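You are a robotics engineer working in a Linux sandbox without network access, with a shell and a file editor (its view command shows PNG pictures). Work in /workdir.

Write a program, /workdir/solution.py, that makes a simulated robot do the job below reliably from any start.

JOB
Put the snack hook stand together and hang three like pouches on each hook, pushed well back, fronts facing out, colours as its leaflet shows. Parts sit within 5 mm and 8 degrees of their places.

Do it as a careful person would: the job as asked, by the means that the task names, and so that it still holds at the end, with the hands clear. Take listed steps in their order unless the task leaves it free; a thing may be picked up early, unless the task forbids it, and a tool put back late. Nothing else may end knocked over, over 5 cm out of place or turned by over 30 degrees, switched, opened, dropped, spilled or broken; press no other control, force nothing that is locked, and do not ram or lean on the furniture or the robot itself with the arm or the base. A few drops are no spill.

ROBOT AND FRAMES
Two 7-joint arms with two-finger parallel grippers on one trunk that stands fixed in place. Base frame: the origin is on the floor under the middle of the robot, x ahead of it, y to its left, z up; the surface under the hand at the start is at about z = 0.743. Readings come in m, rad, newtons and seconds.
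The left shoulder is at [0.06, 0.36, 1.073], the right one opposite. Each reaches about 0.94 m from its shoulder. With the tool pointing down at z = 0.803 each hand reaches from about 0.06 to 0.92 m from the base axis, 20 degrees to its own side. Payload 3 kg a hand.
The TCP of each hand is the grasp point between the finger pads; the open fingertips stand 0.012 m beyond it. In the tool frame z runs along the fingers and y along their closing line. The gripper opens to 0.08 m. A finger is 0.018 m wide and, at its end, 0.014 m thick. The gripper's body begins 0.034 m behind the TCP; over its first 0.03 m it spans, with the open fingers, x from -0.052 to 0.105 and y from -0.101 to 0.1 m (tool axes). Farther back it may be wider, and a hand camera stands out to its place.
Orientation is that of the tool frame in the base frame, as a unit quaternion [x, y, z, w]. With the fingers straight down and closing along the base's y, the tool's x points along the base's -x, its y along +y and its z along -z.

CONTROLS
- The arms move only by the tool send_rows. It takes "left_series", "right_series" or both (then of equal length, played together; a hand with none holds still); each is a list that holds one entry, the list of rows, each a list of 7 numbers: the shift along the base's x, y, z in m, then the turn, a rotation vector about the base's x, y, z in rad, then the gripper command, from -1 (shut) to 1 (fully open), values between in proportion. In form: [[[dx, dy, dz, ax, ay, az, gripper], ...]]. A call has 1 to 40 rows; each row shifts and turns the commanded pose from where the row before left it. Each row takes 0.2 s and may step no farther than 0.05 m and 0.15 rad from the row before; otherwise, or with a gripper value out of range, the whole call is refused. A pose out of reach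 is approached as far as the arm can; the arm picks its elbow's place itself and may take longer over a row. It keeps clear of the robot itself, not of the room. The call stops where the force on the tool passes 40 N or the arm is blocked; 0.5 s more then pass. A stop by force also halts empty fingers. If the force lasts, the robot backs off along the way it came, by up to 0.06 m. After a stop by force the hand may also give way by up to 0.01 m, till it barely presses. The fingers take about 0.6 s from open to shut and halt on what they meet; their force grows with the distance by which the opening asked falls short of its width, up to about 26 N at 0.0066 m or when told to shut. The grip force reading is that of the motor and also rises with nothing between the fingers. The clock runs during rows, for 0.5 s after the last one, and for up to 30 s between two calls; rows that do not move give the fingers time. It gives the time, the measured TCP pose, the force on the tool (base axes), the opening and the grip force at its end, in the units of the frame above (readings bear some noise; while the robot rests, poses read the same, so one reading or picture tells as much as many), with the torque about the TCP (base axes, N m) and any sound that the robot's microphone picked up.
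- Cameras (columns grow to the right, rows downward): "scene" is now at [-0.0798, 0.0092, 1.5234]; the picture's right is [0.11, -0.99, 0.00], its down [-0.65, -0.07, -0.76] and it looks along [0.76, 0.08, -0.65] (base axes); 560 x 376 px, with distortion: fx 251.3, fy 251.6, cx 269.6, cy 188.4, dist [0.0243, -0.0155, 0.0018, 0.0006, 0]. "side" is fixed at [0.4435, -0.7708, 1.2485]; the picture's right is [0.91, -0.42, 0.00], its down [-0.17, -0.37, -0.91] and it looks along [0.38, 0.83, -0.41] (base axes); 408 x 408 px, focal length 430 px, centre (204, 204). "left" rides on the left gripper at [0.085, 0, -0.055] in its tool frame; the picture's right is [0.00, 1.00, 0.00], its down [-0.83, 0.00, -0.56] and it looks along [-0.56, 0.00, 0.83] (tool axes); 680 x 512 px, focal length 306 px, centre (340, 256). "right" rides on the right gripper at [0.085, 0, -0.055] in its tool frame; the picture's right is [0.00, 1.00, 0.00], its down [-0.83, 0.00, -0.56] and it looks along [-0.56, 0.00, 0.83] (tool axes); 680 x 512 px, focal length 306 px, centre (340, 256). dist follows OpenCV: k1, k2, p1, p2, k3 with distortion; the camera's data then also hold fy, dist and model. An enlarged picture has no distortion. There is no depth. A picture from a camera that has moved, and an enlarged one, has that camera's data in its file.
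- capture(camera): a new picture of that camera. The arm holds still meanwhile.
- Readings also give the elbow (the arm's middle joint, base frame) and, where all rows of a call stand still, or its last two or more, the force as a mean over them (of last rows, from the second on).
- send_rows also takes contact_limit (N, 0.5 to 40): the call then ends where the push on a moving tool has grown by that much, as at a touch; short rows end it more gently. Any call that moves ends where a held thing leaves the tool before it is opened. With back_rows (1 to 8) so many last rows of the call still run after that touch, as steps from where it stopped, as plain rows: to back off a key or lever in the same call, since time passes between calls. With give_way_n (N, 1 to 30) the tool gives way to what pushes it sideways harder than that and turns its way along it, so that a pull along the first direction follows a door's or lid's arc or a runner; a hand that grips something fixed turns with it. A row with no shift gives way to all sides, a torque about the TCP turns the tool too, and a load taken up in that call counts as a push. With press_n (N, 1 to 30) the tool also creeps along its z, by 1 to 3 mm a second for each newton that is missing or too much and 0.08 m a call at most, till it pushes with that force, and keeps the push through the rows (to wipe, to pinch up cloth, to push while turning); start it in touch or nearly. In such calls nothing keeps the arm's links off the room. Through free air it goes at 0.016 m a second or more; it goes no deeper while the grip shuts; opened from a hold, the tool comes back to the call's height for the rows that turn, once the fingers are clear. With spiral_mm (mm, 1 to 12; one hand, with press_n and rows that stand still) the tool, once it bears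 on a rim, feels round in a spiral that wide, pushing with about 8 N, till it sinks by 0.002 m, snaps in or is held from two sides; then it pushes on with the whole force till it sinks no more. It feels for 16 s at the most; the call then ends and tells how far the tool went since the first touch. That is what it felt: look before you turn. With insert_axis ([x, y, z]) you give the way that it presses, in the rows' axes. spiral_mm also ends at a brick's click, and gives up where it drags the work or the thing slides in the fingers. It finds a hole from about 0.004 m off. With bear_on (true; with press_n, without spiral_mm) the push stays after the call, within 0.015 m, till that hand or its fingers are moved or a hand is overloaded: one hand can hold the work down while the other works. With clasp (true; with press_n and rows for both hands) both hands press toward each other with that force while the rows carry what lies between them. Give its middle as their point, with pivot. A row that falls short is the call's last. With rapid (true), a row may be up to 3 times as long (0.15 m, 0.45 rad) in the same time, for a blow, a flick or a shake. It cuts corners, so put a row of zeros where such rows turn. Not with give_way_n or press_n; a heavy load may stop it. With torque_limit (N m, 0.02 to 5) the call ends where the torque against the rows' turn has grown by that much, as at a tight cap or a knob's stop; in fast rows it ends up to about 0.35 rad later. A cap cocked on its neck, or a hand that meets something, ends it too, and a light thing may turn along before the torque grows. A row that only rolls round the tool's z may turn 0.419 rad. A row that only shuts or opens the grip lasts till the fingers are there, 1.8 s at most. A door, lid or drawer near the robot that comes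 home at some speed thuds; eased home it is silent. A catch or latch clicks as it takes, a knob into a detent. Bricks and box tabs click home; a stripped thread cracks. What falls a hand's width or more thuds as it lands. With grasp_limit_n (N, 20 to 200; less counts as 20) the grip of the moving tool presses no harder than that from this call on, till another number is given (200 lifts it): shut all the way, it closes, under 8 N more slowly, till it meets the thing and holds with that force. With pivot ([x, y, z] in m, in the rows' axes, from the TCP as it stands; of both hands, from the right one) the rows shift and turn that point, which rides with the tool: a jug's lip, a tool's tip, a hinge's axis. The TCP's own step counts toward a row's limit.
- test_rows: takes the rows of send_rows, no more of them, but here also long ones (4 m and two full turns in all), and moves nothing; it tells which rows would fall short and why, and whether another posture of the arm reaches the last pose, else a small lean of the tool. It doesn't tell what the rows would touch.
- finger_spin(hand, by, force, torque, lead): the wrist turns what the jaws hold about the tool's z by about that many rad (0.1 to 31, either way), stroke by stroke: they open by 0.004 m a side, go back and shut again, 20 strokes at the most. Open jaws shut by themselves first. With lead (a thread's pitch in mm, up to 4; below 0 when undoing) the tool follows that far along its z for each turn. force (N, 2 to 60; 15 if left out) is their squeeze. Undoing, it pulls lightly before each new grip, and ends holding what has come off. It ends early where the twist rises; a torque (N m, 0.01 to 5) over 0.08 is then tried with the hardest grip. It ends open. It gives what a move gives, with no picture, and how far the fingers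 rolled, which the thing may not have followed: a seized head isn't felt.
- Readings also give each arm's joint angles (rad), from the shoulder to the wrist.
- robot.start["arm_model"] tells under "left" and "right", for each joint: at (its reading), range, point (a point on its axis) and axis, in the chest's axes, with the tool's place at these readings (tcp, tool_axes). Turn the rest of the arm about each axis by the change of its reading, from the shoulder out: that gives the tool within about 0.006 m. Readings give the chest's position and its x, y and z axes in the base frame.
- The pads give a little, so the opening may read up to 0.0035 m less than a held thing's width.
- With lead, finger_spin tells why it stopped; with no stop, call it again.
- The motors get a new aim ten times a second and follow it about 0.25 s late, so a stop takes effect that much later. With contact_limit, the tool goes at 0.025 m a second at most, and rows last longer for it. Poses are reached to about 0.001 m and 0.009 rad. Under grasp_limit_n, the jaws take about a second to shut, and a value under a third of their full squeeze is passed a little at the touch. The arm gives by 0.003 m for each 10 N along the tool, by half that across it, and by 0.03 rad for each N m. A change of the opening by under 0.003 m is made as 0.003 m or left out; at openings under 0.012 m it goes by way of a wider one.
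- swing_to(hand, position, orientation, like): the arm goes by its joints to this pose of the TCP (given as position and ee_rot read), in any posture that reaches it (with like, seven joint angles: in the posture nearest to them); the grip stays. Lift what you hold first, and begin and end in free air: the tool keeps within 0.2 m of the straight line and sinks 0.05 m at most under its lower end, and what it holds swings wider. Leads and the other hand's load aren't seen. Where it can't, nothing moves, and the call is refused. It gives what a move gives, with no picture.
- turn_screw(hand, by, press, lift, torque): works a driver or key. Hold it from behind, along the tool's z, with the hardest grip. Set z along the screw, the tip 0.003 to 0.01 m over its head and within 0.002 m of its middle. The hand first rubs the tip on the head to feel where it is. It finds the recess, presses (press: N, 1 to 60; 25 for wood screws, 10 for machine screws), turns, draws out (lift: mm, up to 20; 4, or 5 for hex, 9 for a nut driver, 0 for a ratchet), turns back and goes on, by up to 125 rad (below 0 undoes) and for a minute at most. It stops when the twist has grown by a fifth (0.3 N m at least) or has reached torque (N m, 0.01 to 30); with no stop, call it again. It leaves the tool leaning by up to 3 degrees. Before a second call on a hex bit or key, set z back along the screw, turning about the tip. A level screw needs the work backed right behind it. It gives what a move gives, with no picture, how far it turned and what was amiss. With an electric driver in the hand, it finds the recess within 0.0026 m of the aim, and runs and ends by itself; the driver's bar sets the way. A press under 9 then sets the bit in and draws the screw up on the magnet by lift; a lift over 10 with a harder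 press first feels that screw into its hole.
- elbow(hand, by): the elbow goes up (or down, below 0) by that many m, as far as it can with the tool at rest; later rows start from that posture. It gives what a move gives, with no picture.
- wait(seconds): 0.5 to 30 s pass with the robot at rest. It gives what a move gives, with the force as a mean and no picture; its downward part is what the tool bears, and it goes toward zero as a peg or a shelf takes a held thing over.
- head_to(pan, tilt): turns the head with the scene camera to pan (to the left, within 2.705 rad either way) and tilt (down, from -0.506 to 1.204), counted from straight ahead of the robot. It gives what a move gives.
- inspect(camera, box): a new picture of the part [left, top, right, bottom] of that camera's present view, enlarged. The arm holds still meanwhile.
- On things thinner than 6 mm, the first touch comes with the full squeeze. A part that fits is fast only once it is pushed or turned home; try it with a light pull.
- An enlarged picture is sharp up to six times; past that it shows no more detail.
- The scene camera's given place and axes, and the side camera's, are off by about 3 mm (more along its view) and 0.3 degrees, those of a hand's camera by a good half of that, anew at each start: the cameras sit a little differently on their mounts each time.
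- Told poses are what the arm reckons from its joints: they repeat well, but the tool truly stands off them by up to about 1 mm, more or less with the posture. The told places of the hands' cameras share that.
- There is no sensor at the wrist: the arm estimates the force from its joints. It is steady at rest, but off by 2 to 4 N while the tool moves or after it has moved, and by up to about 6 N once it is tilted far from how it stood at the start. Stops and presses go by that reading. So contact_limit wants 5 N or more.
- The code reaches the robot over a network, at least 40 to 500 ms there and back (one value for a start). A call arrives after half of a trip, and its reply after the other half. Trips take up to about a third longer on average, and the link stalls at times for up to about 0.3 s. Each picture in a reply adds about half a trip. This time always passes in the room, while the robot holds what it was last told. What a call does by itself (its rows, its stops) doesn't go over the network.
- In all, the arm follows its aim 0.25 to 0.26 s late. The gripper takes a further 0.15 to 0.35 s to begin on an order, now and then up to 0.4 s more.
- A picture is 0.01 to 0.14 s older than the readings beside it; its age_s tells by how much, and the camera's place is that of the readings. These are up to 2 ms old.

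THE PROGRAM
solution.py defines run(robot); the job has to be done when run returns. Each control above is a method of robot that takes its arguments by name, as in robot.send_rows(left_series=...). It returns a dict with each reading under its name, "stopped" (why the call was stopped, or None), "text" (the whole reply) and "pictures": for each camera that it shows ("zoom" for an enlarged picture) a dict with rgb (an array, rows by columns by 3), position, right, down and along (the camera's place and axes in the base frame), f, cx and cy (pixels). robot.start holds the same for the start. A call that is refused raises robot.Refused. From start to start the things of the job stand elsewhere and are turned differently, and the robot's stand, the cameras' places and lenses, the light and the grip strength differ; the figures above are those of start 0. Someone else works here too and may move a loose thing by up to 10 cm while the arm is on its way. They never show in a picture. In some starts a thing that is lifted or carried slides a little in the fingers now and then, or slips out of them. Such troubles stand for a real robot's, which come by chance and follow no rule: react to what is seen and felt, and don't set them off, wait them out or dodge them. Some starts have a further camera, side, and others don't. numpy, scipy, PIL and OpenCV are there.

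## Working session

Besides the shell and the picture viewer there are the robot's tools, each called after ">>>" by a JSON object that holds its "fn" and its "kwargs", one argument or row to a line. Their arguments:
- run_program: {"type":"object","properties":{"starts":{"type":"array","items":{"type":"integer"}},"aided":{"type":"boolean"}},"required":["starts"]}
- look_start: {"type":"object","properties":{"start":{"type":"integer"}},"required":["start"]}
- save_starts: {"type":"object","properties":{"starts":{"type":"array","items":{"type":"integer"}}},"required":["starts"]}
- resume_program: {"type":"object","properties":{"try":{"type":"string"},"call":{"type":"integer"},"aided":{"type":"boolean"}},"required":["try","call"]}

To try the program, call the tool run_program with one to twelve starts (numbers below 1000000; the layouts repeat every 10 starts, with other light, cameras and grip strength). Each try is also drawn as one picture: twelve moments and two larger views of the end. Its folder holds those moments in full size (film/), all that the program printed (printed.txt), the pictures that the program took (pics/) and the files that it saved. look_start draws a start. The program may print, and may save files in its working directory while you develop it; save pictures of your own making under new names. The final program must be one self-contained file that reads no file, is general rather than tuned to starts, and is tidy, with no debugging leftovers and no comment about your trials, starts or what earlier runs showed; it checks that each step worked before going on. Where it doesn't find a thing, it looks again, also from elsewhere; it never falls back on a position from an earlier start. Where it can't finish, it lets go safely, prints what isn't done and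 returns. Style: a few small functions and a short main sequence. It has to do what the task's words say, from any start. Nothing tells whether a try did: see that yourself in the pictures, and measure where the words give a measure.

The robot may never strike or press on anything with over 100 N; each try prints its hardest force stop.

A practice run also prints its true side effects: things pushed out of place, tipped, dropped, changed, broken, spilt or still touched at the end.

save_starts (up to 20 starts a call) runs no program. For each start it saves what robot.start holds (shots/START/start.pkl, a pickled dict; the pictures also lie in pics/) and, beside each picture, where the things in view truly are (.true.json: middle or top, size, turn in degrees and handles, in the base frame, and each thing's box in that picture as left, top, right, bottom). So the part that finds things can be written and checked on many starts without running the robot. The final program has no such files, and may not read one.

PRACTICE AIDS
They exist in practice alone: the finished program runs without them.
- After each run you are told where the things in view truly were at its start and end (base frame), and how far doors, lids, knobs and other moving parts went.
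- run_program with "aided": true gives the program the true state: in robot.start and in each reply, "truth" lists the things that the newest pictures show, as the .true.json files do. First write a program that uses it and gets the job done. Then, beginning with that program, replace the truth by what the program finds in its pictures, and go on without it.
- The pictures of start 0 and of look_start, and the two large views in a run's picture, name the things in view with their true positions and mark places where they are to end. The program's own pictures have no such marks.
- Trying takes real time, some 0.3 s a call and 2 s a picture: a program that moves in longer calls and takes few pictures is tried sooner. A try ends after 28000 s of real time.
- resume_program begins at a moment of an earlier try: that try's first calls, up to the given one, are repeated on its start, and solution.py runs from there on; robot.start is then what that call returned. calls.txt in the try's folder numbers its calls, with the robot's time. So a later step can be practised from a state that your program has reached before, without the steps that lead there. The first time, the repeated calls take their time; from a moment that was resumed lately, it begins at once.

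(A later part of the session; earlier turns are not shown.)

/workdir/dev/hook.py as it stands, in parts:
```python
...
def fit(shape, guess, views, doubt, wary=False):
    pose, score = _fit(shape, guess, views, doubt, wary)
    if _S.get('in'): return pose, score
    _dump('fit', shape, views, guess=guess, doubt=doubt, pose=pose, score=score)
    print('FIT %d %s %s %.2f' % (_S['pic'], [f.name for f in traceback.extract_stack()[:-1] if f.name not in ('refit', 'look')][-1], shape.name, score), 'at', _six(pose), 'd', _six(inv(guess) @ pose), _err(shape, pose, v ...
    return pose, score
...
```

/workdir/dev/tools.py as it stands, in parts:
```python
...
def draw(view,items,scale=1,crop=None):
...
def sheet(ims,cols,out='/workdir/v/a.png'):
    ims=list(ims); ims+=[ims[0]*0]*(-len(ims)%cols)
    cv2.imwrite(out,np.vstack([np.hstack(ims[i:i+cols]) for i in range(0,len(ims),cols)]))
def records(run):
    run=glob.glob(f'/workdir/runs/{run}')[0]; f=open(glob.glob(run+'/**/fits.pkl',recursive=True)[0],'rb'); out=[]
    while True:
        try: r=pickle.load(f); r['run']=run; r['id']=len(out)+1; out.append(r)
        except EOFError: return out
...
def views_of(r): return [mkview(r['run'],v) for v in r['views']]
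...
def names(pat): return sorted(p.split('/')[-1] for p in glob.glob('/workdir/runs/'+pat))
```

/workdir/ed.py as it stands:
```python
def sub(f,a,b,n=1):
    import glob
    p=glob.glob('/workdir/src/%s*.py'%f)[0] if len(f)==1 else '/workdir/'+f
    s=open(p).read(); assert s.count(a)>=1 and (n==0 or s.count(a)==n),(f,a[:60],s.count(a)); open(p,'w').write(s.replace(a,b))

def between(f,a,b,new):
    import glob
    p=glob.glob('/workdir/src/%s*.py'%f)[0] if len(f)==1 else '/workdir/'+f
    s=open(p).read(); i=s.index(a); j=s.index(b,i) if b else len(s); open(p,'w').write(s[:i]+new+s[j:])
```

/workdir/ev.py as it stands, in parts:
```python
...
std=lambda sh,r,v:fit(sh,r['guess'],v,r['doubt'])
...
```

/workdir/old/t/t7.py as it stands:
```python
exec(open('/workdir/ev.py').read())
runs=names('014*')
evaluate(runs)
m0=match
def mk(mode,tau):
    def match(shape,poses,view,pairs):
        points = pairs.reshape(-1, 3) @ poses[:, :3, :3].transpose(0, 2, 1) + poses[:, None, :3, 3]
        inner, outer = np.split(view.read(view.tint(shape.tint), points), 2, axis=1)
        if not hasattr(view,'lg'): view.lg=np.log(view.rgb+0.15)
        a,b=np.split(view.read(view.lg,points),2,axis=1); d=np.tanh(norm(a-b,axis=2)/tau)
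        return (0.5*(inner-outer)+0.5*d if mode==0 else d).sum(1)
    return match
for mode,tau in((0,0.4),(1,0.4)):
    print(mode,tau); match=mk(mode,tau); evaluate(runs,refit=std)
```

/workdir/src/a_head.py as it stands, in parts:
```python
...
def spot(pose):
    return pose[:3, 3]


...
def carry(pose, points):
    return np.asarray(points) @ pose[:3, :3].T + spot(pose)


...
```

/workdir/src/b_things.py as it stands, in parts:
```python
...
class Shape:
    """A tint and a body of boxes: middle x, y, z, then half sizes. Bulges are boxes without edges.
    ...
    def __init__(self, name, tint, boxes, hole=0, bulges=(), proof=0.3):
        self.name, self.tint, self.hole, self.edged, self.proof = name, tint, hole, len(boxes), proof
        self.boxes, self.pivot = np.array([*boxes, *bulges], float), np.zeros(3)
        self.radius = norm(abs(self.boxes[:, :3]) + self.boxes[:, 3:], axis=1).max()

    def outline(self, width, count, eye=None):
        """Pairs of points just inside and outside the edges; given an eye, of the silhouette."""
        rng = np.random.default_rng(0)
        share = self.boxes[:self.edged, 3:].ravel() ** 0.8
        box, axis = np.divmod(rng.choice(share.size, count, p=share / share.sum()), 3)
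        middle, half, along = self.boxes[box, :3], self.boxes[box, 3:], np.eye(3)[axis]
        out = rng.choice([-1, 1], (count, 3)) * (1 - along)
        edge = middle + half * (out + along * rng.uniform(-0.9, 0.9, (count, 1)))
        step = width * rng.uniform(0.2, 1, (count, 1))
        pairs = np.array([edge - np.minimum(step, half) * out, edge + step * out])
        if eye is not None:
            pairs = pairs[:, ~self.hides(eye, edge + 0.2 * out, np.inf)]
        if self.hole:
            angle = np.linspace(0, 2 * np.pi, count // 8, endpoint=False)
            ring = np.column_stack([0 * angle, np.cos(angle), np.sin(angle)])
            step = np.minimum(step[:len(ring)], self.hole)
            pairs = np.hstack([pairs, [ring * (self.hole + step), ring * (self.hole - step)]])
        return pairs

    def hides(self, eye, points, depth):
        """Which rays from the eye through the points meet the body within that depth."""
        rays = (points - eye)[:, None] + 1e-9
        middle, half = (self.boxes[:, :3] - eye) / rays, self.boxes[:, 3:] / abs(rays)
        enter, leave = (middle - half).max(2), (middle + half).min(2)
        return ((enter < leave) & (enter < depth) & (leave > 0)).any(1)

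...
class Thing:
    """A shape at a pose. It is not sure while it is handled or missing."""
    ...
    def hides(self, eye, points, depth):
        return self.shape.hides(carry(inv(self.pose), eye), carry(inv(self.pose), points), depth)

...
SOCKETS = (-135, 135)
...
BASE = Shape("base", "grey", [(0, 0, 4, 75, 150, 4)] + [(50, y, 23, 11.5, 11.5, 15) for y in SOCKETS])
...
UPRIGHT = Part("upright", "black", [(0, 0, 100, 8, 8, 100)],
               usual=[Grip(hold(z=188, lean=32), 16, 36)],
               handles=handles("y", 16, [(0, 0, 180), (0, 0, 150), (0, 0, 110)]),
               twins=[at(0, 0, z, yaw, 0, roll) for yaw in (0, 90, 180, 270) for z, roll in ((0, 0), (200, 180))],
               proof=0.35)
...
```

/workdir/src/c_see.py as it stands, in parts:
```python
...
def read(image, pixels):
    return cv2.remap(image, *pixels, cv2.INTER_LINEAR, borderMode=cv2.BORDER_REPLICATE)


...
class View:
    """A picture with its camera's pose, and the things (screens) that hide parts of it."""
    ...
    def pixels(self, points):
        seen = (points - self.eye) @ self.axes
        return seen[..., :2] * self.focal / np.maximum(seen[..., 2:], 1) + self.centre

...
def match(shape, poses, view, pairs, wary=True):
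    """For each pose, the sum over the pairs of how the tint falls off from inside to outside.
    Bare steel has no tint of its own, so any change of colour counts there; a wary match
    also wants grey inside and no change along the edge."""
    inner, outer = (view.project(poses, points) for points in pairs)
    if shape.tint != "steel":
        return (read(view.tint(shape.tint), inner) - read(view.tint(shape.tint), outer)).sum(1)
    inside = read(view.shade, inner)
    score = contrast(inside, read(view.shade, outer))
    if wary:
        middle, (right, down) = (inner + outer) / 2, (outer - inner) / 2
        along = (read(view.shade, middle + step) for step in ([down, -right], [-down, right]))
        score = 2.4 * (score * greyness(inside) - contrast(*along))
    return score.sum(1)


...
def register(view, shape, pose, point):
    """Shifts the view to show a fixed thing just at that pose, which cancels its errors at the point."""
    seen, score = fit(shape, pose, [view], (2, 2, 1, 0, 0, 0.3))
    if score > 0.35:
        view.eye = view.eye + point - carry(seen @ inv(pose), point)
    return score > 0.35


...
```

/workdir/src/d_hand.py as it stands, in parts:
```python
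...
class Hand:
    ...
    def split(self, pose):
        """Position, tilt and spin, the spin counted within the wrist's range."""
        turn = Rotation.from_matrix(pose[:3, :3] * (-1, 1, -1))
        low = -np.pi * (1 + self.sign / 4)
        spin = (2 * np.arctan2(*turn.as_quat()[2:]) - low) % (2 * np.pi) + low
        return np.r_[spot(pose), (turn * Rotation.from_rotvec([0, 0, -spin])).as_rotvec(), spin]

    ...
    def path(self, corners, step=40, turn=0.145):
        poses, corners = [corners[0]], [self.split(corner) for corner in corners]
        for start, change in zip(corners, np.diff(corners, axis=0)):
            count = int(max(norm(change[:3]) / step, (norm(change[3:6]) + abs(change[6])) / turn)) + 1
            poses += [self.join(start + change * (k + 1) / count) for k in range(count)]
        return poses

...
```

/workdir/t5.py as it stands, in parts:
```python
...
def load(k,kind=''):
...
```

View /workdir/v/a.png

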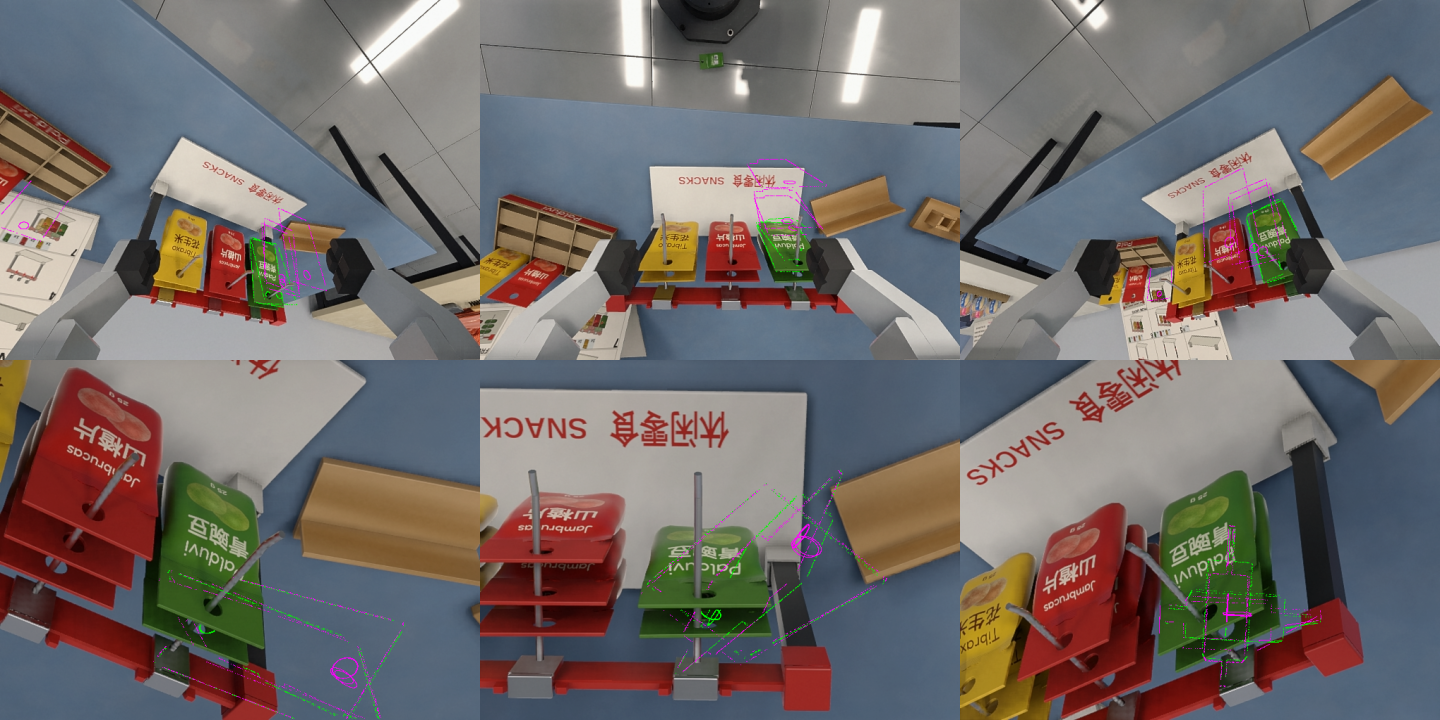

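```bash
cd /workdir && f=runs/033_start70/printed.txt; sed -n '/== drawing/,/== bringing/p' $f | sed -E 's/  */ /g; s/\[ /[/g; s/ J\[[^]]*\]//' | grep -E "FIT.*(survey|seat|register)|slide_with n|feel n|seat n|Trouble|==" | cut -c1-170 | head -70; grep -B6 "Trouble with pouch 5" $f | sed -E 's/  */ /g; s/\[ /[/g; s/ J\[[^]]*\]//' | cut -c1-190
```

```text
== drawing the base within reach #31 25s
 #41 44s L draw_base_near/slide_base/feel n19 p[728.6 285.7 756.2] F[-1.7 0.8 2.3] w80.0 STOP touch 
 #46 52s R draw_base_near/slide_base/feel n18 p[631.3 -44.6 748.9] F[2.2 -0.7 3.5] w80.0 STOP touch 
 #49 62s L draw_base_near/slide_base/slide_with n4 p[694.5 177.7 757. ] F[-0.6 0.8 1.5] w80.0 
 #51 65s R draw_base_near/slide_base/slide_with n4 p[645.8 -33.6 752.1] F[0.7 1.2 2.1] w80.0 
FIT 20 survey base 0.84 at [744.5 136.6 736.6 -1.7 0. 0. ] d [-0. 0.3 0. -0.1 0. 0. ] err[-0.5 -1.4 0.6 0.3 0. 0. ] tilt 0
 #68 91s L draw_base_near/slide_base/feel n18 p[734.3 295.3 756.3] F[-0.1 1.4 1.9] w80.0 STOP touch 
 #73 99s R draw_base_near/slide_base/feel n19 p[635.6 -35.3 749. ] F[1.6 -0.6 4. ] w80.0 STOP touch 
 #76 109s L draw_base_near/slide_base/slide_with n4 p[699. 176.2 756.6] F[-1.3 1.2 -0.9] w80.0 
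 #78 112s R draw_base_near/slide_base/slide_with n4 p[651.6 -35.1 752.6] F[1.8 0.4 3.2] w80.0 
FIT 23 survey base 0.83 at [746.7 136.1 736.6 -1.6 0. 0. ] d [0. 0.2 0. -0. 0. 0. ] err[-1.3 -2. 0.6 0.4 0. 0. ] tilt 0
 #95 138s L draw_base_near/slide_base/feel n19 p[736.2 294.7 756. ] F[-0.8 3.1 1.1] w80.0 STOP touch 
 #100 146s R draw_base_near/slide_base/feel n19 p[638.9 -35.1 748.8] F[0.1 -0.8 3.2] w80.0 STOP touch 
 #103 156s L draw_base_near/slide_base/slide_with n4 p[700.7 173.4 756.7] F[-1.5 1.5 -0.3] w80.0 
 #105 158s R draw_base_near/slide_base/slide_with n3 p[655. -27.4 752.2] F[0.1 3.2 1.3] w80.0 
FIT 26 survey base 0.85 at [751.6 142.8 736.6 -1.6 0. 0. ] d [0.1 0.2 0. 0. 0. 0. ] err[-1.3 -1.2 0.6 -0.6 0. 0. ] tilt 0
 #122 186s L draw_base_near/slide_base/feel n18 p[742.5 300. 757.6] F[-2.2 0.6 1.4] w80.0 STOP touch 
 #127 193s R draw_base_near/slide_base/feel n18 p[643.1 -29.7 748.9] F[0.2 -0.9 4. ] w80.0 STOP touch 
 #130 203s L draw_base_near/slide_base/slide_with n4 p[697.9 193.7 758. ] F[-1.5 1.8 2.8] w80.0 
 #132 206s R draw_base_near/slide_base/slide_with n3 p[646.7 -14.8 753.1] F[0.1 1.6 1.9] w80.0 
FIT 29 survey base 0.86 at [754.3 152.2 736.6 -2.9 0. 0. ] d [-0. 0. 0. -0. 0. 0.] err[-0.6 -1.8 0.6 0.1 0. 0. ] tilt 0
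 #145 229s L draw_base_near/rake_base/feel n10 p[845.4 149.6 749.3] F[-1.5 1.4 2.1] w80.0 STOP touch 
 #155 242s L draw_base_near/rake_base/feel n10 p[820.4 154.4 748.6] F[-1.3 0.8 2.6] w80.0 STOP touch 
FIT 35 survey base 0.84 at [693.2 153.9 736.6 3.1 0. 0. ] d [-0. 0. 0. 0. 0. 0.] err[-0.9 -1. 0.6 0.1 0. 0. ] tilt 0
== the right upright #163 253s
 #178 276s L mount_upright/mount/seat n3 p[750.8 21. 987.1] F[-1.5 -0.2 0.3] w16.0 
FIT 37 register base 0.79 at [692. 153.7 736.7 3.2 0. 0. ] d [-1.2 -0.1 0.1 0.1 0. 0. ] err[-2.1 -1.1 0.7 0.2 0. 0. ] tilt 0
FIT 38 register base 0.80 at [692.1 157.3 737.8 3.3 0. 0. ] d [-0.9 3.5 1.2 0.2 0. 0. ] err[-1.8 2.4 1.8 0.3 0. 0. ] tilt 0
FIT 39 seat upright 0.85 at [756.3 21.2 797.2 3.5 -0.3 0. ] d [5.7 -0.2 -1.9 0. -0.3 -0. ] err[2.7 -2.1 -2.8 -0.5 -0.3 0. ] tilt 0
 #184 281s L mount_upright/mount/seat n19 p[746.2 21.1 960.8] F[-0.5 2.5 1.7] w16.0 STOP touch 
 #185 282s L mount_upright/mount/seat n3 p[746. 22. 989.2] F[-1.3 0.4 0.8] w16.0 
FIT 40 register base 0.79 at [691.9 153.7 736.7 3. 0. 0. ] d [-1.3 -0.2 0.1 -0.1 0. 0. ] err[-2.2 -1.2 0.7 0. 0. 0. ] tilt 0
FIT 41 register base 0.79 at [692.8 158.1 736.8 3.3 0. 0. ] d [-0.1 4.2 0.2 0.2 0. 0. ] err[-1. 3.1 0.8 0.3 0. 0. ] tilt 0
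FIT 42 seat upright 0.85 at [749.7 20.7 799.2 3. 0.5 -0.4] d [0.2 -0.3 -0.1 -0. 0.1 -0.1] err[2.5 -0.8 -3.8 0. 0.5 -0.4] tilt 1 !!OFF
 #190 287s L mount_upright/mount/seat n19 p[745.3 21.8 960.8] F[-0.7 3.3 2.3] w16.0 STOP touch 
 #191 288s L mount_upright/mount/seat n3 p[745.4 21.1 989.7] F[-0.5 1.1 0.2] w16.0 
FIT 43 register base 0.79 at [692.1 153.7 736.6 2.9 0. 0. ] d [-1. -0.2 -0. -0.2 0. 0. ] err[-1.9 -1.2 0.6 -0.1 0. 0. ] tilt 0
FIT 44 register base 0.80 at [692.1 157.4 737.8 3.3 0. 0. ] d [-0.9 3.5 1.2 0.2 0. 0. ] err[-1.8 2.5 1.8 0.3 0. 0. ] tilt 0
FIT 45 seat upright 0.84 at [750.8 21.6 799.4 3.1 -0.1 0.1] d [0. -0.1 -0.2 0. -0.1 -0.1] err[2.5 -0.7 -3.6 0.1 -0.1 0.1] tilt 0
 #197 294s L mount_upright/mount/seat n19 p[746.8 21.6 961. ] F[-1. 1.9 1.9] w16.0 STOP touch 
 #198 295s L mount_upright/mount/seat n3 p[745.6 22.4 989.6] F[-0.5 2.1 0.3] w16.0 
FIT 46 register base 0.78 at [691.8 153.8 736.7 3. 0. 0. ] d [-1.4 -0.1 0.1 -0.1 0. 0. ] err[-2.2 -1.1 0.7 0. 0. 0. ] tilt 0
FIT 47 register base 0.81 at [692.2 157.7 737.7 3.3 0. 0. ] d [-0.7 3.8 1.1 0.2 0. 0. ] err[-1.6 2.8 1.7 0.3 0. 0. ] tilt 0
FIT 48 seat upright 0.81 at [749.3 22.4 799.4 3. 0.4 0.1] d [0. -0.2 0.1 0. 0. 0.1] err[3. -0.9 -3.6 0. 0.4 0.1] tilt 1 !!OFF
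 #202 299s L mount_upright/mount/seat n19 p[746. 19.4 960.7] F[0.1 1.1 1.5] w16.0 STOP touch 
 #203 300s L mount_upright/mount/seat n3 p[744.8 22.1 989.8] F[-1.1 0.6 1.6] w16.0 
FIT 49 register base 0.80 at [691.6 153.7 736.4 3.2 0. 0. ] d [-1.6 -0.2 -0.2 0.1 0. 0. ] err[-2.4 -1.2 0.4 0.2 0. 0. ] tilt 0
FIT 50 register base 0.80 at [692.1 157.4 737.8 3.3 0. 0. ] d [-0.9 3.5 1.2 0.2 0. 0. ] err[-1.8 2.5 1.8 0.3 0. 0. ] tilt 0
FIT 51 seat upright 0.81 at [750. 22.2 799.4 3. -0.1 0. ] d [-0.2 0.1 -0.2 -0. -0. 0. ] err[2.8 -1. -3.6 0. -0.1 0. ] tilt 0 !!OFF
 #207 304s L mount_upright/mount/seat n19 p[744.2 22. 960.8] F[-0.3 1.2 1.8] w16.0 STOP touch 
 #208 306s L mount_upright/mount/seat n3 p[745.3 22. 990. ] F[-0.8 1.5 0.7] w16.0 
FIT 52 register base 0.79 at [691.8 153.7 736.9 3.1 0. 0. ] d [-1.3 -0.1 0.3 -0.1 0. 0. ] err[-2.2 -1.2 0.9 0.1 0. 0. ] tilt 0
FIT 53 register base 0.80 at [692.3 157.8 737.4 3.4 0. 0. ] d [-0.6 3.9 0.8 0.3 0. 0. ] err[-1.5 2.9 1.4 0.4 0. 0. ] tilt 0
FIT 54 seat upright 0.86 at [748.2 20.6 799.6 3. 0.6 -0.4] d [-0.6 0.1 -0. 0. 0.2 0. ] err[2.2 -0.8 -3.4 0. 0.6 -0.4] tilt 1
 #212 309s L mount_upright/mount/seat n19 p[745.1 24. 960.7] F[-0.2 1. 0.2] w16.0 STOP touch 
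 #213 311s L mount_upright/mount/seat n3 p[745.2 21.5 990.1] F[0.9 1.4 0.5] w16.0 
Trouble with the right upright: the upright would not go home
FIT 56 survey base 0.75 at [693.2 153.7 736.6 3.1 0. 0. ] d [-0. 0.1 0. 0. 0. 0. ] err[-0.9 -1.2 0.6 0.1 0. 0. ] tilt 0
 #220 323s L mount_upright/mount/seat n3 p[745.5 22.1 990.2] F[-0.9 0. 0. ] w16.0 
FIT 57 register base 0.80 at [692.2 153.8 736.5 3. 0. 0. ] d [-1. 0.1 -0.1 -0.1 0. 0. ] err[-1.9 -1.1 0.5 0. 0. 0. ] tilt 0
FIT 58 register base 0.80 at [692.3 157.5 737.4 3.4 0. 0. ] d [-0.7 3.8 0.8 0.3 0. 0. ] err[-1.6 2.6 1.4 0.4 0. 0. ] tilt 0
FIT 59 seat upright 0.82 at [750.5 22.2 799.9 2.9 0. 0.1] d [0. -0.3 0.1 0. 0. 0. ] err[2.4 -1.2 -3.1 -0.1 0. 0.1] tilt 0
 #225 328s L mount_upright/mount/seat n19 p[745.5 22.4 960.7] F[-0.6 2.9 2.2] w16.0 STOP touch 
 #226 329s L mount_upright/mount/seat n3 p[746.1 21.6 989.5] F[-0.3 1.2 1.3] w16.0 
FIT 60 register base 0.80 at [692.1 153.7 736.7 3. 0. 0. ] d [-1.1 0. 0.1 -0.1 0. 0. ] err[-1.9 -1.2 0.7 0. 0. 0. ] tilt 0
FIT 61 register base 0.78 at [692.5 157.5 737.1 3.3 0. 0. ] d [-0.5 3.8 0.5 0.3 0. 0. ] err[-1.4 2.6 1.1 0.3 0. 0. ] tilt 0
FIT 62 seat upright 0.84 at [751. 21. 799.7 3. 0.1 -0.2] d [-0.4 0.2 0.5 -0. 0.2 -0. ] err[3. -1.9 -3.3 -0. 0.1 -0.2] tilt 0 !!OFF
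 #232 335s L mount_upright/mount/seat n19 p[745.2 22.4 960.7] F[0.5 1.5 3.3] w16.0 STOP touch 
 #233 336s L mount_upright/mount/seat n3 p[745. 22.1 990.1] F[-1.7 0.9 -0.3] w16.0 
FIT 63 register base 0.77 at [692.2 153.5 736.5 3.1 0. 0. ] d [-1. -0.1 -0.1 0. 0. 0. ] err[-1.8 -1.4 0.5 0.1 0. 0. ] tilt 0
== pouch 5 red 0 #809 1235s
 #810 1236s L hang_pouch/fetch/travel n2 p[448.5 245.9 1040.7] F[1.1 1.1 2. ] w23.6 
 #811 1237s R fetch/pick/grip n3 p[577.5 -133.1 1182.2] F[1.9 0.6 1.7] w27.9 
 #812 1239s R fetch/pick/travel n7 p[751.2 -157.7 1023. ] F[0.6 1.4 1.5] w27.9 
 #813 1240s R fetch/pick/travel n3 p[751.8 -158.9 926.4] F[0.3 0.2 2.1] w27.9 
FIT 164 pick red pouch 0.01 at [793.7 -126.9 840.6 14.3 0. 0. ] d [2.2 -1.5 0. 0.6 0. 0. ] err[19.3 9.1 0.6 5.3 0. 0. ] tilt 0 !!OFF
Trouble with pouch 5 red 0: the red pouch is not where it should be
```

```bash
cd /workdir && cat > t17.py <<'EOF'
exec(open('/workdir/dev/tools.py').read())
run,ids=sys.argv[1].split(':'); R=records(run); ims=[]
for i in ids.split(','):
    r=R[int(i)-1]; sh=Shape(*r['shape'])
    for v in views_of(r):
        p=r['pose'] if 'pose' in r else r['found'][0][0]
        ims.append(draw(v,[(sh,p,(0,255,0))]+[(sh,t[0],(0,0,255)) for t in r['truths'] if norm(spot(t[0])-spot(p))<15],1))
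        ims[-1]=cv2.resize(ims[-1],(680,512))
sheet(ims,2)
EOF
python t17.py 033_start70:42; grep -h "FIT.* seat upright" runs/03[1-3]*/printed.txt | grep -v "^FIT [456][0-9] seat upright 0.8[0-9] at \[ *7[45]" | sed -E 's/at.*err//; s/  */ /g' | head -30
```

```text
FIT 54 sec[ 1. -2.3 -0.5] tilt 0/180 yaw 0/-1
FIT 57 sec[ 1.1 -2.3 -3.2] tilt 0/180 yaw -1/0
FIT 80 se[ 2. 0.4 0.2 0.5 -0.6 -0.2] tilt 0
FIT 83 se[ 1.9 -0.4 -0.9 -0.8 -0.1 0.1] tilt 0
FIT 34 sec[ 0.5 -1.6 0.2] tilt 0/180 yaw 0/1
FIT 37 sec[ 0.8 -1.5 -0.6] tilt 0/180 yaw 1/1
FIT 53 se[-0.7 -0. 3.4 -0.4 -0. 0.5] tilt 0
FIT 30 se[-1.1 -0.5 1.8 -0.3 0.3 -0. ] tilt 0
FIT 33 se[ 0.8 1.1 -1.6 1.4 -0. -0.1] tilt 0
FIT 56 se[-2.1 0.7 1.9 -0.3 0.4 0.1] tilt 0
FIT 59 se[-2. 1. -0.9 1.7 -0. 0.1] tilt 0
FIT 39 se[ 2.7 -2.1 -2.8 -0.5 -0.3 0. ] tilt 0
FIT 78 se[-1.5 -2.1 3.8 -0.1 -0.2 -0.3] tilt 0 !!OFF
FIT 81 se[-1.3 -1.2 0.1 -0.5 -0.2 -0.1] tilt 0
FIT 26 se[ 0.6 0. -1.2 0. -0.1 -0. ] tilt 0
FIT 29 se[ 0.6 -0.3 -3.4 0.4 -0.2 -0.1] tilt 0
FIT 39 se[-1.9 0.1 2.9 0.1 -0.4 0.1] tilt 0
FIT 42 se[-1.5 -0. -3.8 -0.2 0. -0. ] tilt 0
FIT 26 se[-1.1 -0.7 0.5 -0.4 -0.7 -0. ] tilt 0
FIT 29 se[-1.1 -0.9 4.6 -0.2 -0.2 -0.2] tilt 0 !!OFF
FIT 39 se[-4.1 -0.5 4.1 -0.4 0.3 -0.1] tilt 0 !!OFF
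FIT 42 se[-4.1 -0.8 1.3 0.8 -0.1 -0.1] tilt 0
```

View /workdir/v/a.png

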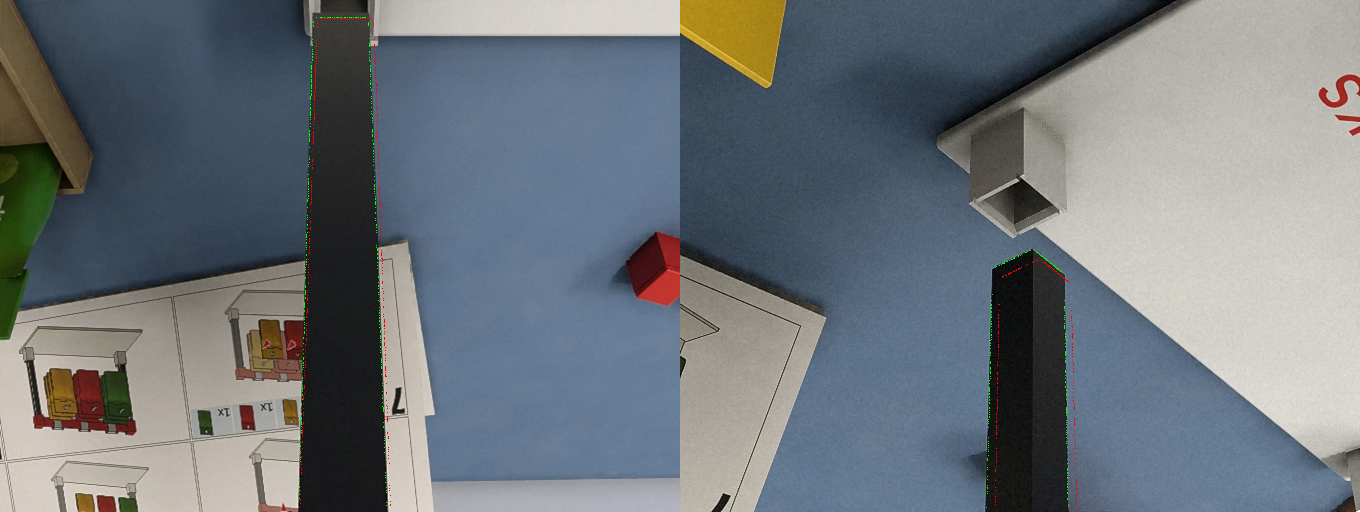

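```bash
cd /workdir && python - <<'EOF'
exec(open('/workdir/dev/tools.py').read())
R=records('033_start70'); ims=[]
for i in (40,41):
    r=R[i-1]; v,=views_of(r); v.screens=[]
    ims.append(draw(v,[(BASE,r['pose'],(0,255,0)),(BASE,r['truths'][0][0],(0,0,255))]+[(UPRIGHT,t[0],(0,0,255)) for t in R[41]['truths']],1))
    print(r['truths'][0][2],[t[1:] for t in R[41]['truths']],v.eye,r['views'][0]['shift'])
    print([t for t in v.truth if 'upright' in t['name']])
sheet(ims,2)
EOF
grep "calibrate finger" runs/033_start70/printed.txt | cut -c1-200
```

```text
[694. 155. 755.] [(0, array([650., 613., 848.])), (1, array([748.,  22., 903.]))] [644.64  15.57 990.42] [ 1.04 -0.73 -1.18]
[{'name': 'square upright', 'centre': [0.65, 0.613, 0.848], 'size': [0.016, 0.016, 0.2], 'yaw': -79.0, 'tilt': 0, 'foot_top_z': [0.748, 0.948]}, {'name': 'square upright', 'centre': [0.748, 0.022, 0.903], 'size': [0.016, 0.016, 0.2], 'yaw': -87.0, 'tilt': 1, 'foot_top_z': [0.802, 1.003]}]
[694. 155. 755.] [(0, array([650., 613., 848.])), (1, array([748.,  22., 903.]))] [ 561.89 -242.83 1054.34] [-2.61 -2.13  1.54]
[{'name': 'square upright', 'centre': [0.65, 0.613, 0.848], 'size': [0.016, 0.016, 0.2], 'yaw': -79.0, 'tilt': 0, 'foot_top_z': [0.748, 0.948]}, {'name': 'square upright', 'centre': [0.748, 0.022, 0.903], 'size': [0.016, 0.016, 0.2], 'yaw': -87.0, 'tilt': 1, 'foot_top_z': [0.803, 1.003]}]
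FIT 1 calibrate finger pad 0.79 at [ 576.7 -230.8 1098.8  180.     0.2  179.9] d [-2.7 -0.9  2.4  0.   0.  -0. ] 
FIT 2 calibrate finger pad 0.81 at [ 573.2  330.8 1103.4  179.8    0.  -179.9] d [ 0.2  0.8 -1.5 -0.   0.   0. ] 
```

View /workdir/v/a.png

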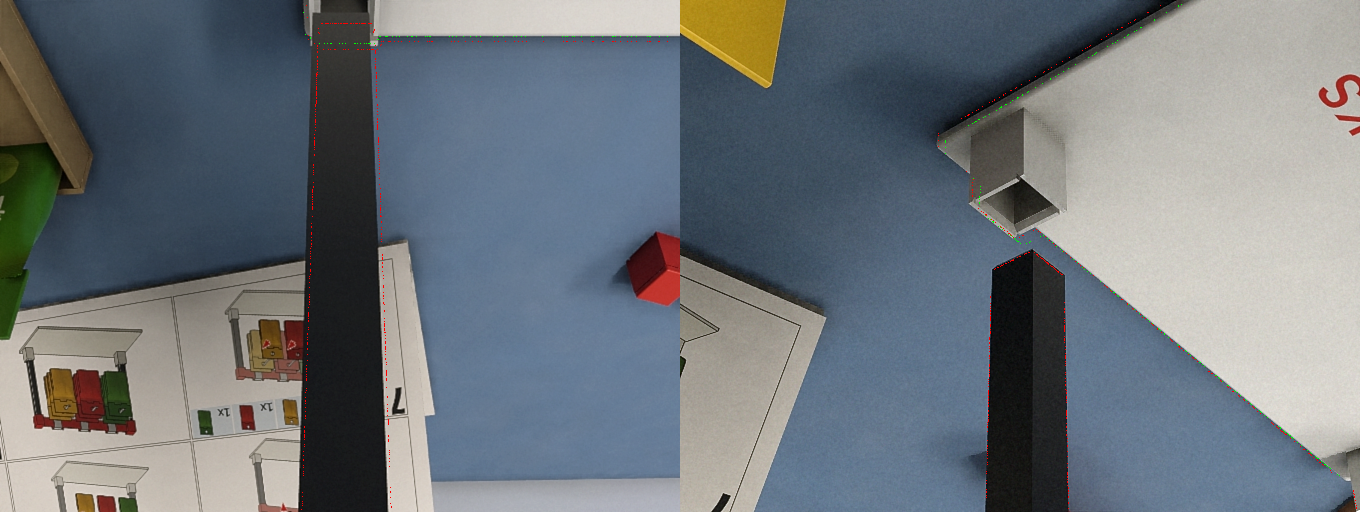

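```bash
cd /workdir && cat t7.py; cat > t18.py <<'EOF'
# registration on the base: error of the socket mouth's image position (mm across the view) and survey error
exec(open('/workdir/dev/tools.py').read())
if not os.path.exists('basefits.pkl'):
    out=[]
    for run in names('0[23]*'):
        if run<'029': continue
        R=records(run); seen=set()
        for r in R:
            if r['kind']=='fit' and r['shape'][0]=='base' and r['truths'] and r['score']>.3:
                k=(r['who'][-1],*(np.array(r['views'][0]['meta']['position'])/.06).round())
                if k in seen or (r['who'][-1]=='survey' and r['doubt'][2]): continue
                seen.add(k); V=views_of(r)
                for v,w in zip(r['views'],V): v['meta']=dict(v['meta'],rgb=np.round(w.rgb*v['white']).astype(np.uint8))
                out.append(r)
    pickle.dump(out,open('basefits.pkl','wb'))
D={}
for r in pickle.load(open('basefits.pkl','rb')):
    V=[View(v['meta'],v['shift'],v['white'],[Thing(Shape(*s),q) for s,q in v['screens']]) for v in r['views']]
    T=r['truths'][0][0]; who=r['who'][-1]
    if norm(spot(T-r['guess']))>15: continue
    p,s=fit(BASE,r['guess'],V,r['doubt'])
    if who=='register':
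        v=V[0]; m=min([(50,y,38) for y in SOCKETS],key=lambda m:norm(v.pixels(carry(T,m))-v.size/2))
        d=norm(carry(T,m)-v.eye); who+=' far' if d>300 else ' near'
        e=[np.r_[(v.pixels(carry(q,m))-v.pixels(carry(T,m)))*d/v.focal,0] for q in (r['pose'],p)]
    else: e=[spot(q-T) for q in (r['pose'],p)]
    D.setdefault(who,[]).append([*e[0],r['score'],*e[1],s])
for k,v in D.items():
    v=np.array(v); print(k,len(v))
    for n,w in(('old',v[:,:4]),('new',v[:,4:])): print('  ',n,'mean',w.mean(0),'sd',w.std(0),'max',abs(w[:,:3]).max(0),'min score',np.sort(w[:,3])[:3])
EOF
cat > e1.py <<'EOF'
from ed import *
sub('b','''        self.radius = norm(''','''        self.bare = tint in ("steel", "grey")
        self.radius = norm(''')
sub('b','''        if eye is not None:
            pairs = pairs[:, ~self.hides(eye, edge + 0.2 * out, np.inf)]''','''        if eye is not None:
            if self.bare:
                across = np.cross(along, edge - eye)
                across *= step * np.sign((across * out).sum(1, keepdims=True)) / norm(across, axis=1, keepdims=True)
                crease = self.hides(eye, edge + 0.2 * out, np.inf)
                pairs[:, crease] = np.array([edge - across, edge + across])[:, crease]
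            pairs = pairs[:, ~self.hides(eye, edge + 0.2 * out, 1 if self.bare else np.inf)]''')
sub('c','''if shape.tint != "steel":''','''if not shape.bare:''')
EOF
python e1.py; time python t18.py
```

```text
# replay routine fits
exec(open('/workdir/dev/tools.py').read())
from collections import defaultdict
cv2.setNumThreads(1)
S=defaultdict(list); tt=0;n=0
def err(sh,p,T):
    mid=at(z=100) if sh is UPRIGHT else at(-100) if sh is TIP else at()
    if not T: return np.full(6,np.nan)
    return min((six(inv(t[0]@mid)@p@mid) for t in T),key=lambda e:norm(e[:3]))
for run in sum((names(p) for p in sys.argv[2:]),[]):
    cnt=Counter()
    for r in records(run):
        if r['kind']!='fit' or sys.argv[1] not in r['shape'][1]: continue
        sh=shape_of(r); key=(sh.name,r['who'][-1] if r['who'][-1]!='look' else r['who'][-2],tuple(r['doubt']))
        cnt[key]+=1
        if cnt[key]>3: continue
        V=views_of(r); t0=time.time(); p,s=fit(sh,r['guess'],V,r['doubt']); tt+=time.time()-t0; n+=1
        S[key].append((r['score'],s,err(sh,r['pose'],r['truths']),err(sh,p,r['truths']),run[-2:]+':%d'%r['id']))
print('time per fit',tt/n)
for k,L in S.items():
    print(k,len(L),'old',np.sort([l[0] for l in L])[[0,1,2,len(L)//2]],'new',np.sort([l[1] for l in L])[[0,1,2,len(L)//2]],min(L,key=lambda l:l[1])[4])
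    for i in (2,3): E=np.array([l[i] for l in L]); print('    med',np.nanmedian(E,0),'p90',np.nanpercentile(abs(E-np.nanmedian(E,0)),90,axis=0))
survey 47
   old mean [-0.67 -0.28  0.45  0.82] sd [1.16 0.99 0.64 0.09] max [3.56 2.06 2.5 ] min score [0.59 0.6  0.61]
   new mean [-0.97  0.07  0.45  0.89] sd [1.09 1.24 0.64 0.02] max [3.6  3.08 2.5 ] min score [0.81 0.83 0.84]
draw_base_near 24
   old mean [-0.14 -0.44  0.08  0.72] sd [1.06 0.93 0.41 0.09] max [2.89 2.34 0.8 ] min score [0.43 0.57 0.6 ]
   new mean [0.58 0.45 0.08 0.89] sd [0.87 1.41 0.41 0.04] max [2.65 3.93 0.8 ] min score [0.81 0.81 0.85]
register near 41
   old mean [-0.19 -2.73  0.    0.81] sd [0.95 2.18 0.   0.03] max [1.86 6.84 0.  ] min score [0.75 0.76 0.76]
   new mean [-0.41 -2.39  0.    0.8 ] sd [0.96 2.68 0.   0.04] max [3.35 7.23 0.  ] min score [0.73 0.73 0.74]
register far 34
   old mean [ 0.92 -0.21  0.    0.82] sd [1.73 1.48 0.   0.07] max [4.6  3.28 0.  ] min score [0.67 0.69 0.7 ]
   new mean [-0.01 -1.03  0.    0.79] sd [1.19 1.07 0.   0.06] max [2.6  3.36 0.  ] min score [0.7  0.71 0.71]
slide_base 12
   old mean [0.51 1.02 0.57 0.62] sd [0.79 1.19 0.68 0.06] max [1.45 3.27 2.5 ] min score [0.5  0.56 0.56]
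   new mean [0.19 1.25 0.57 0.73] sd [1.23 1.12 0.68 0.06] max [2.95 3.43 2.5 ] min score [0.6  0.66 0.66]
rake_base 9
   old mean [-0.01 -0.97  0.4   0.71] sd [0.8  1.29 0.71 0.05] max [1.49 2.85 1.5 ] min score [0.63 0.66 0.68]
   new mean [ 0.77 -0.    0.4   0.89] sd [0.75 1.48 0.71 0.02] max [1.97 3.51 1.5 ] min score [0.86 0.86 0.88]
real	0m29.681s
user	0m22.832s
sys	0m4.546s
```

```bash
cd /workdir && cat > t19.py <<'EOF'
exec(open('/workdir/dev/tools.py').read())
ims=[];n=0
for r in pickle.load(open('basefits.pkl','rb'))[::-1]:
    if r['who'][-1]!='register': continue
    n+=1
    if n%3!=1 or len(ims)>=12: continue
    v,=[View(v['meta'],v['shift'],v['white'],[Thing(Shape(*s),q) for s,q in v['screens']]) for v in r['views']]
    p,s=fit(BASE,r['guess'],[v],r['doubt']); m=min([(50,y,30) for y in SOCKETS],key=lambda m:norm(v.pixels(carry(p,m))-v.size/2))
    im=draw(v,[(BASE,p,(0,255,0))],2); im=np.pad(im,((200,200),(200,200),(0,0))); x,y=(2*v.pixels(carry(p,m))).astype(int).clip(0,(1360,1024))+200
    g=(im==(0,255,0)).all(2); im[cv2.dilate(g.astype(np.uint8),np.ones((2,2)))>0]=(0,255,0)
    ims.append(im[y-170:y+170,x-170:x+170])
sheet(ims,4)
EOF
python t19.py
```

```text
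(no output)
```

View /workdir/v/a.png

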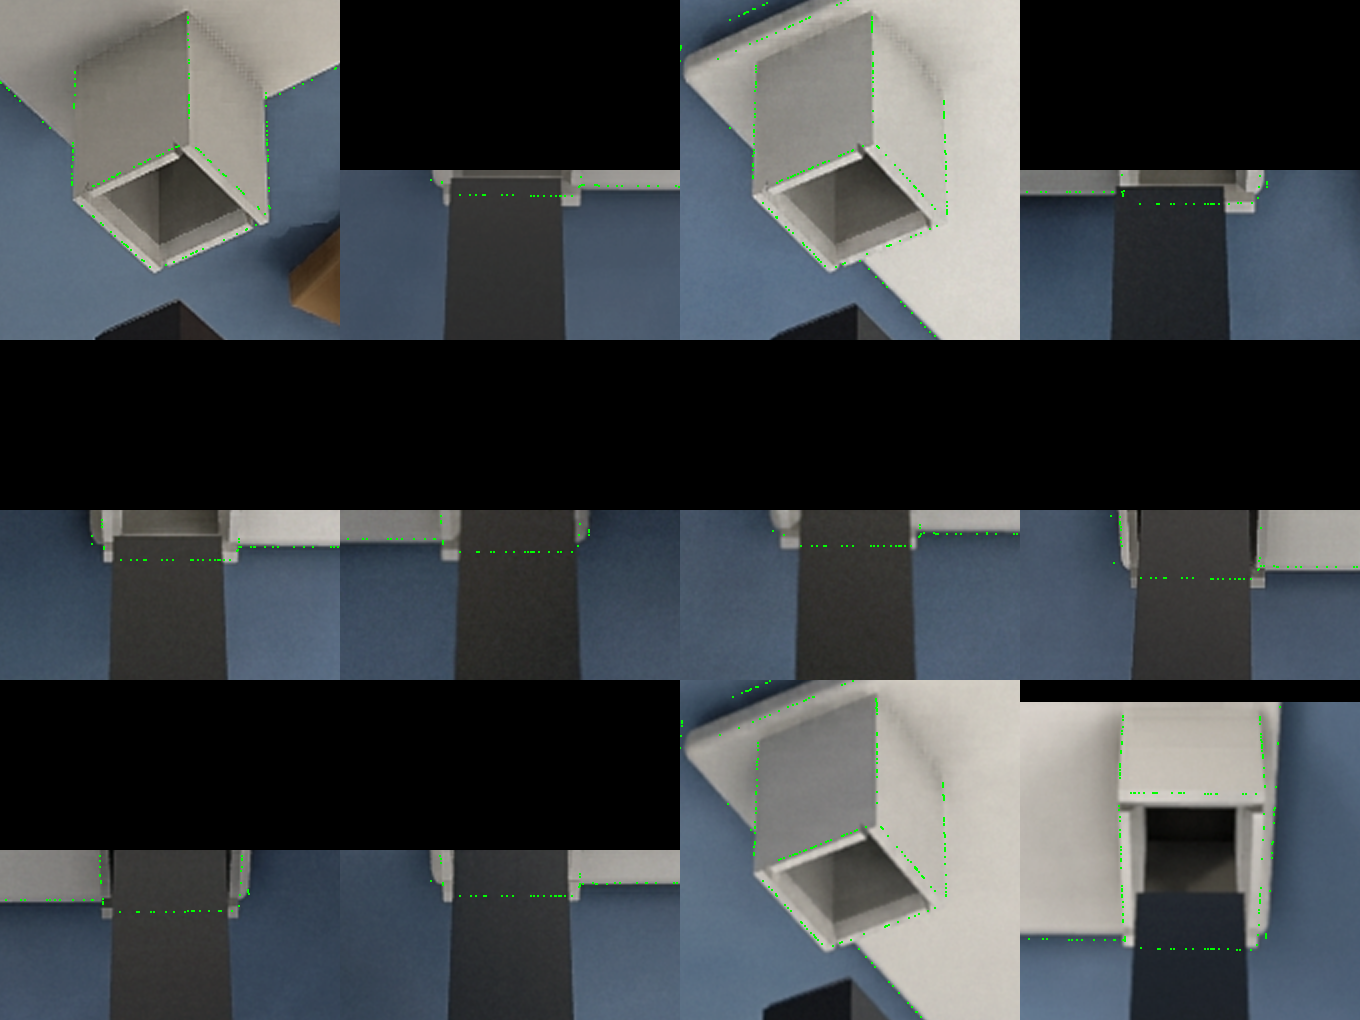

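```bash
cd /workdir && cat > t20.py <<'EOF'
exec(open('/workdir/dev/tools.py').read())
def pack(r):
    for v,w in zip(r['views'],views_of(r)): v['meta']=dict(v['meta'],rgb=np.round(w.rgb*v['white']).astype(np.uint8))
    return r
if not os.path.exists('seat.pkl'):
    out=[]
    for run in names('0[23]*'):
        if run<'029': continue
        R=records(run); seen=Counter()
        for i,r in enumerate(R):
            if r['kind']=='fit' and r['shape'][0]=='upright' and r['who'][-2]=='seat' and r['doubt'][0]==3 and r['truths']:
                k=round(r['guess'][1,3]/100); seen[k]+=1
                if seen[k]<2: out.append((run[-2:],pack(R[i-2]),pack(R[i-1]),r))
    pickle.dump(out,open('seat.pkl','wb'))
D={}
for tag,a,b,r in pickle.load(open('seat.pkl','rb')):
    B=(a['truths'] or b['truths'])[0][0]; U=min(r['truths'],key=lambda t:norm(spot(t[0]-r['pose'])))
    def e(p): return carry(inv(a['guess']),carry(p,(0,0,100)))-carry(inv(B),U[2])
    lean='32' if a['views'][0]['meta']['along'][0]>-.1 else 'low'
    D.setdefault((lean,'old'),[]).append(e(r['pose']))
    for var in ('both','far','none'):
        V=[View(v['meta'],v['shift'],v['white'],[Thing(Shape(*s),q) for s,q in v['screens']]) for v in a['views']+b['views']]
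        for v in V[{'both':0,'far':1,'none':2}[var]:]:
            v.screens.append(Thing(Shape('u',None,UPRIGHT.boxes+(0,0,0,2,1,2)),r['guess'])); register(v,BASE,a['guess'],spot(r['guess'])); v.screens.pop()
        for v in V: v.screens.append(Thing(BASE,a['guess']))
        p,s=fit(UPRIGHT,r['guess'],V,r['doubt']); D.setdefault((lean,var),[]).append(e(p))
for k,v in sorted(D.items()): v=np.array(v); print(k,len(v),'mean',v.mean(0),'sd',v.std(0),'max',abs(v).max(0))
EOF
python t20.py
```

```text
('32', 'both') 36 mean [-0.05  0.09  1.94] sd [0.94 0.67 0.77] max [1.95 1.66 3.54]
('32', 'far') 36 mean [-0.03  0.2   1.76] sd [1.11 1.21 1.25] max [3.07 2.54 4.16]
('32', 'none') 36 mean [0.21 0.19 0.29] sd [1.68 1.2  1.61] max [4.04 2.56 3.37]
('32', 'old') 36 mean [1.03 0.12 0.37] sd [1.69 0.71 2.02] max [4.69 2.56 4.71]
```

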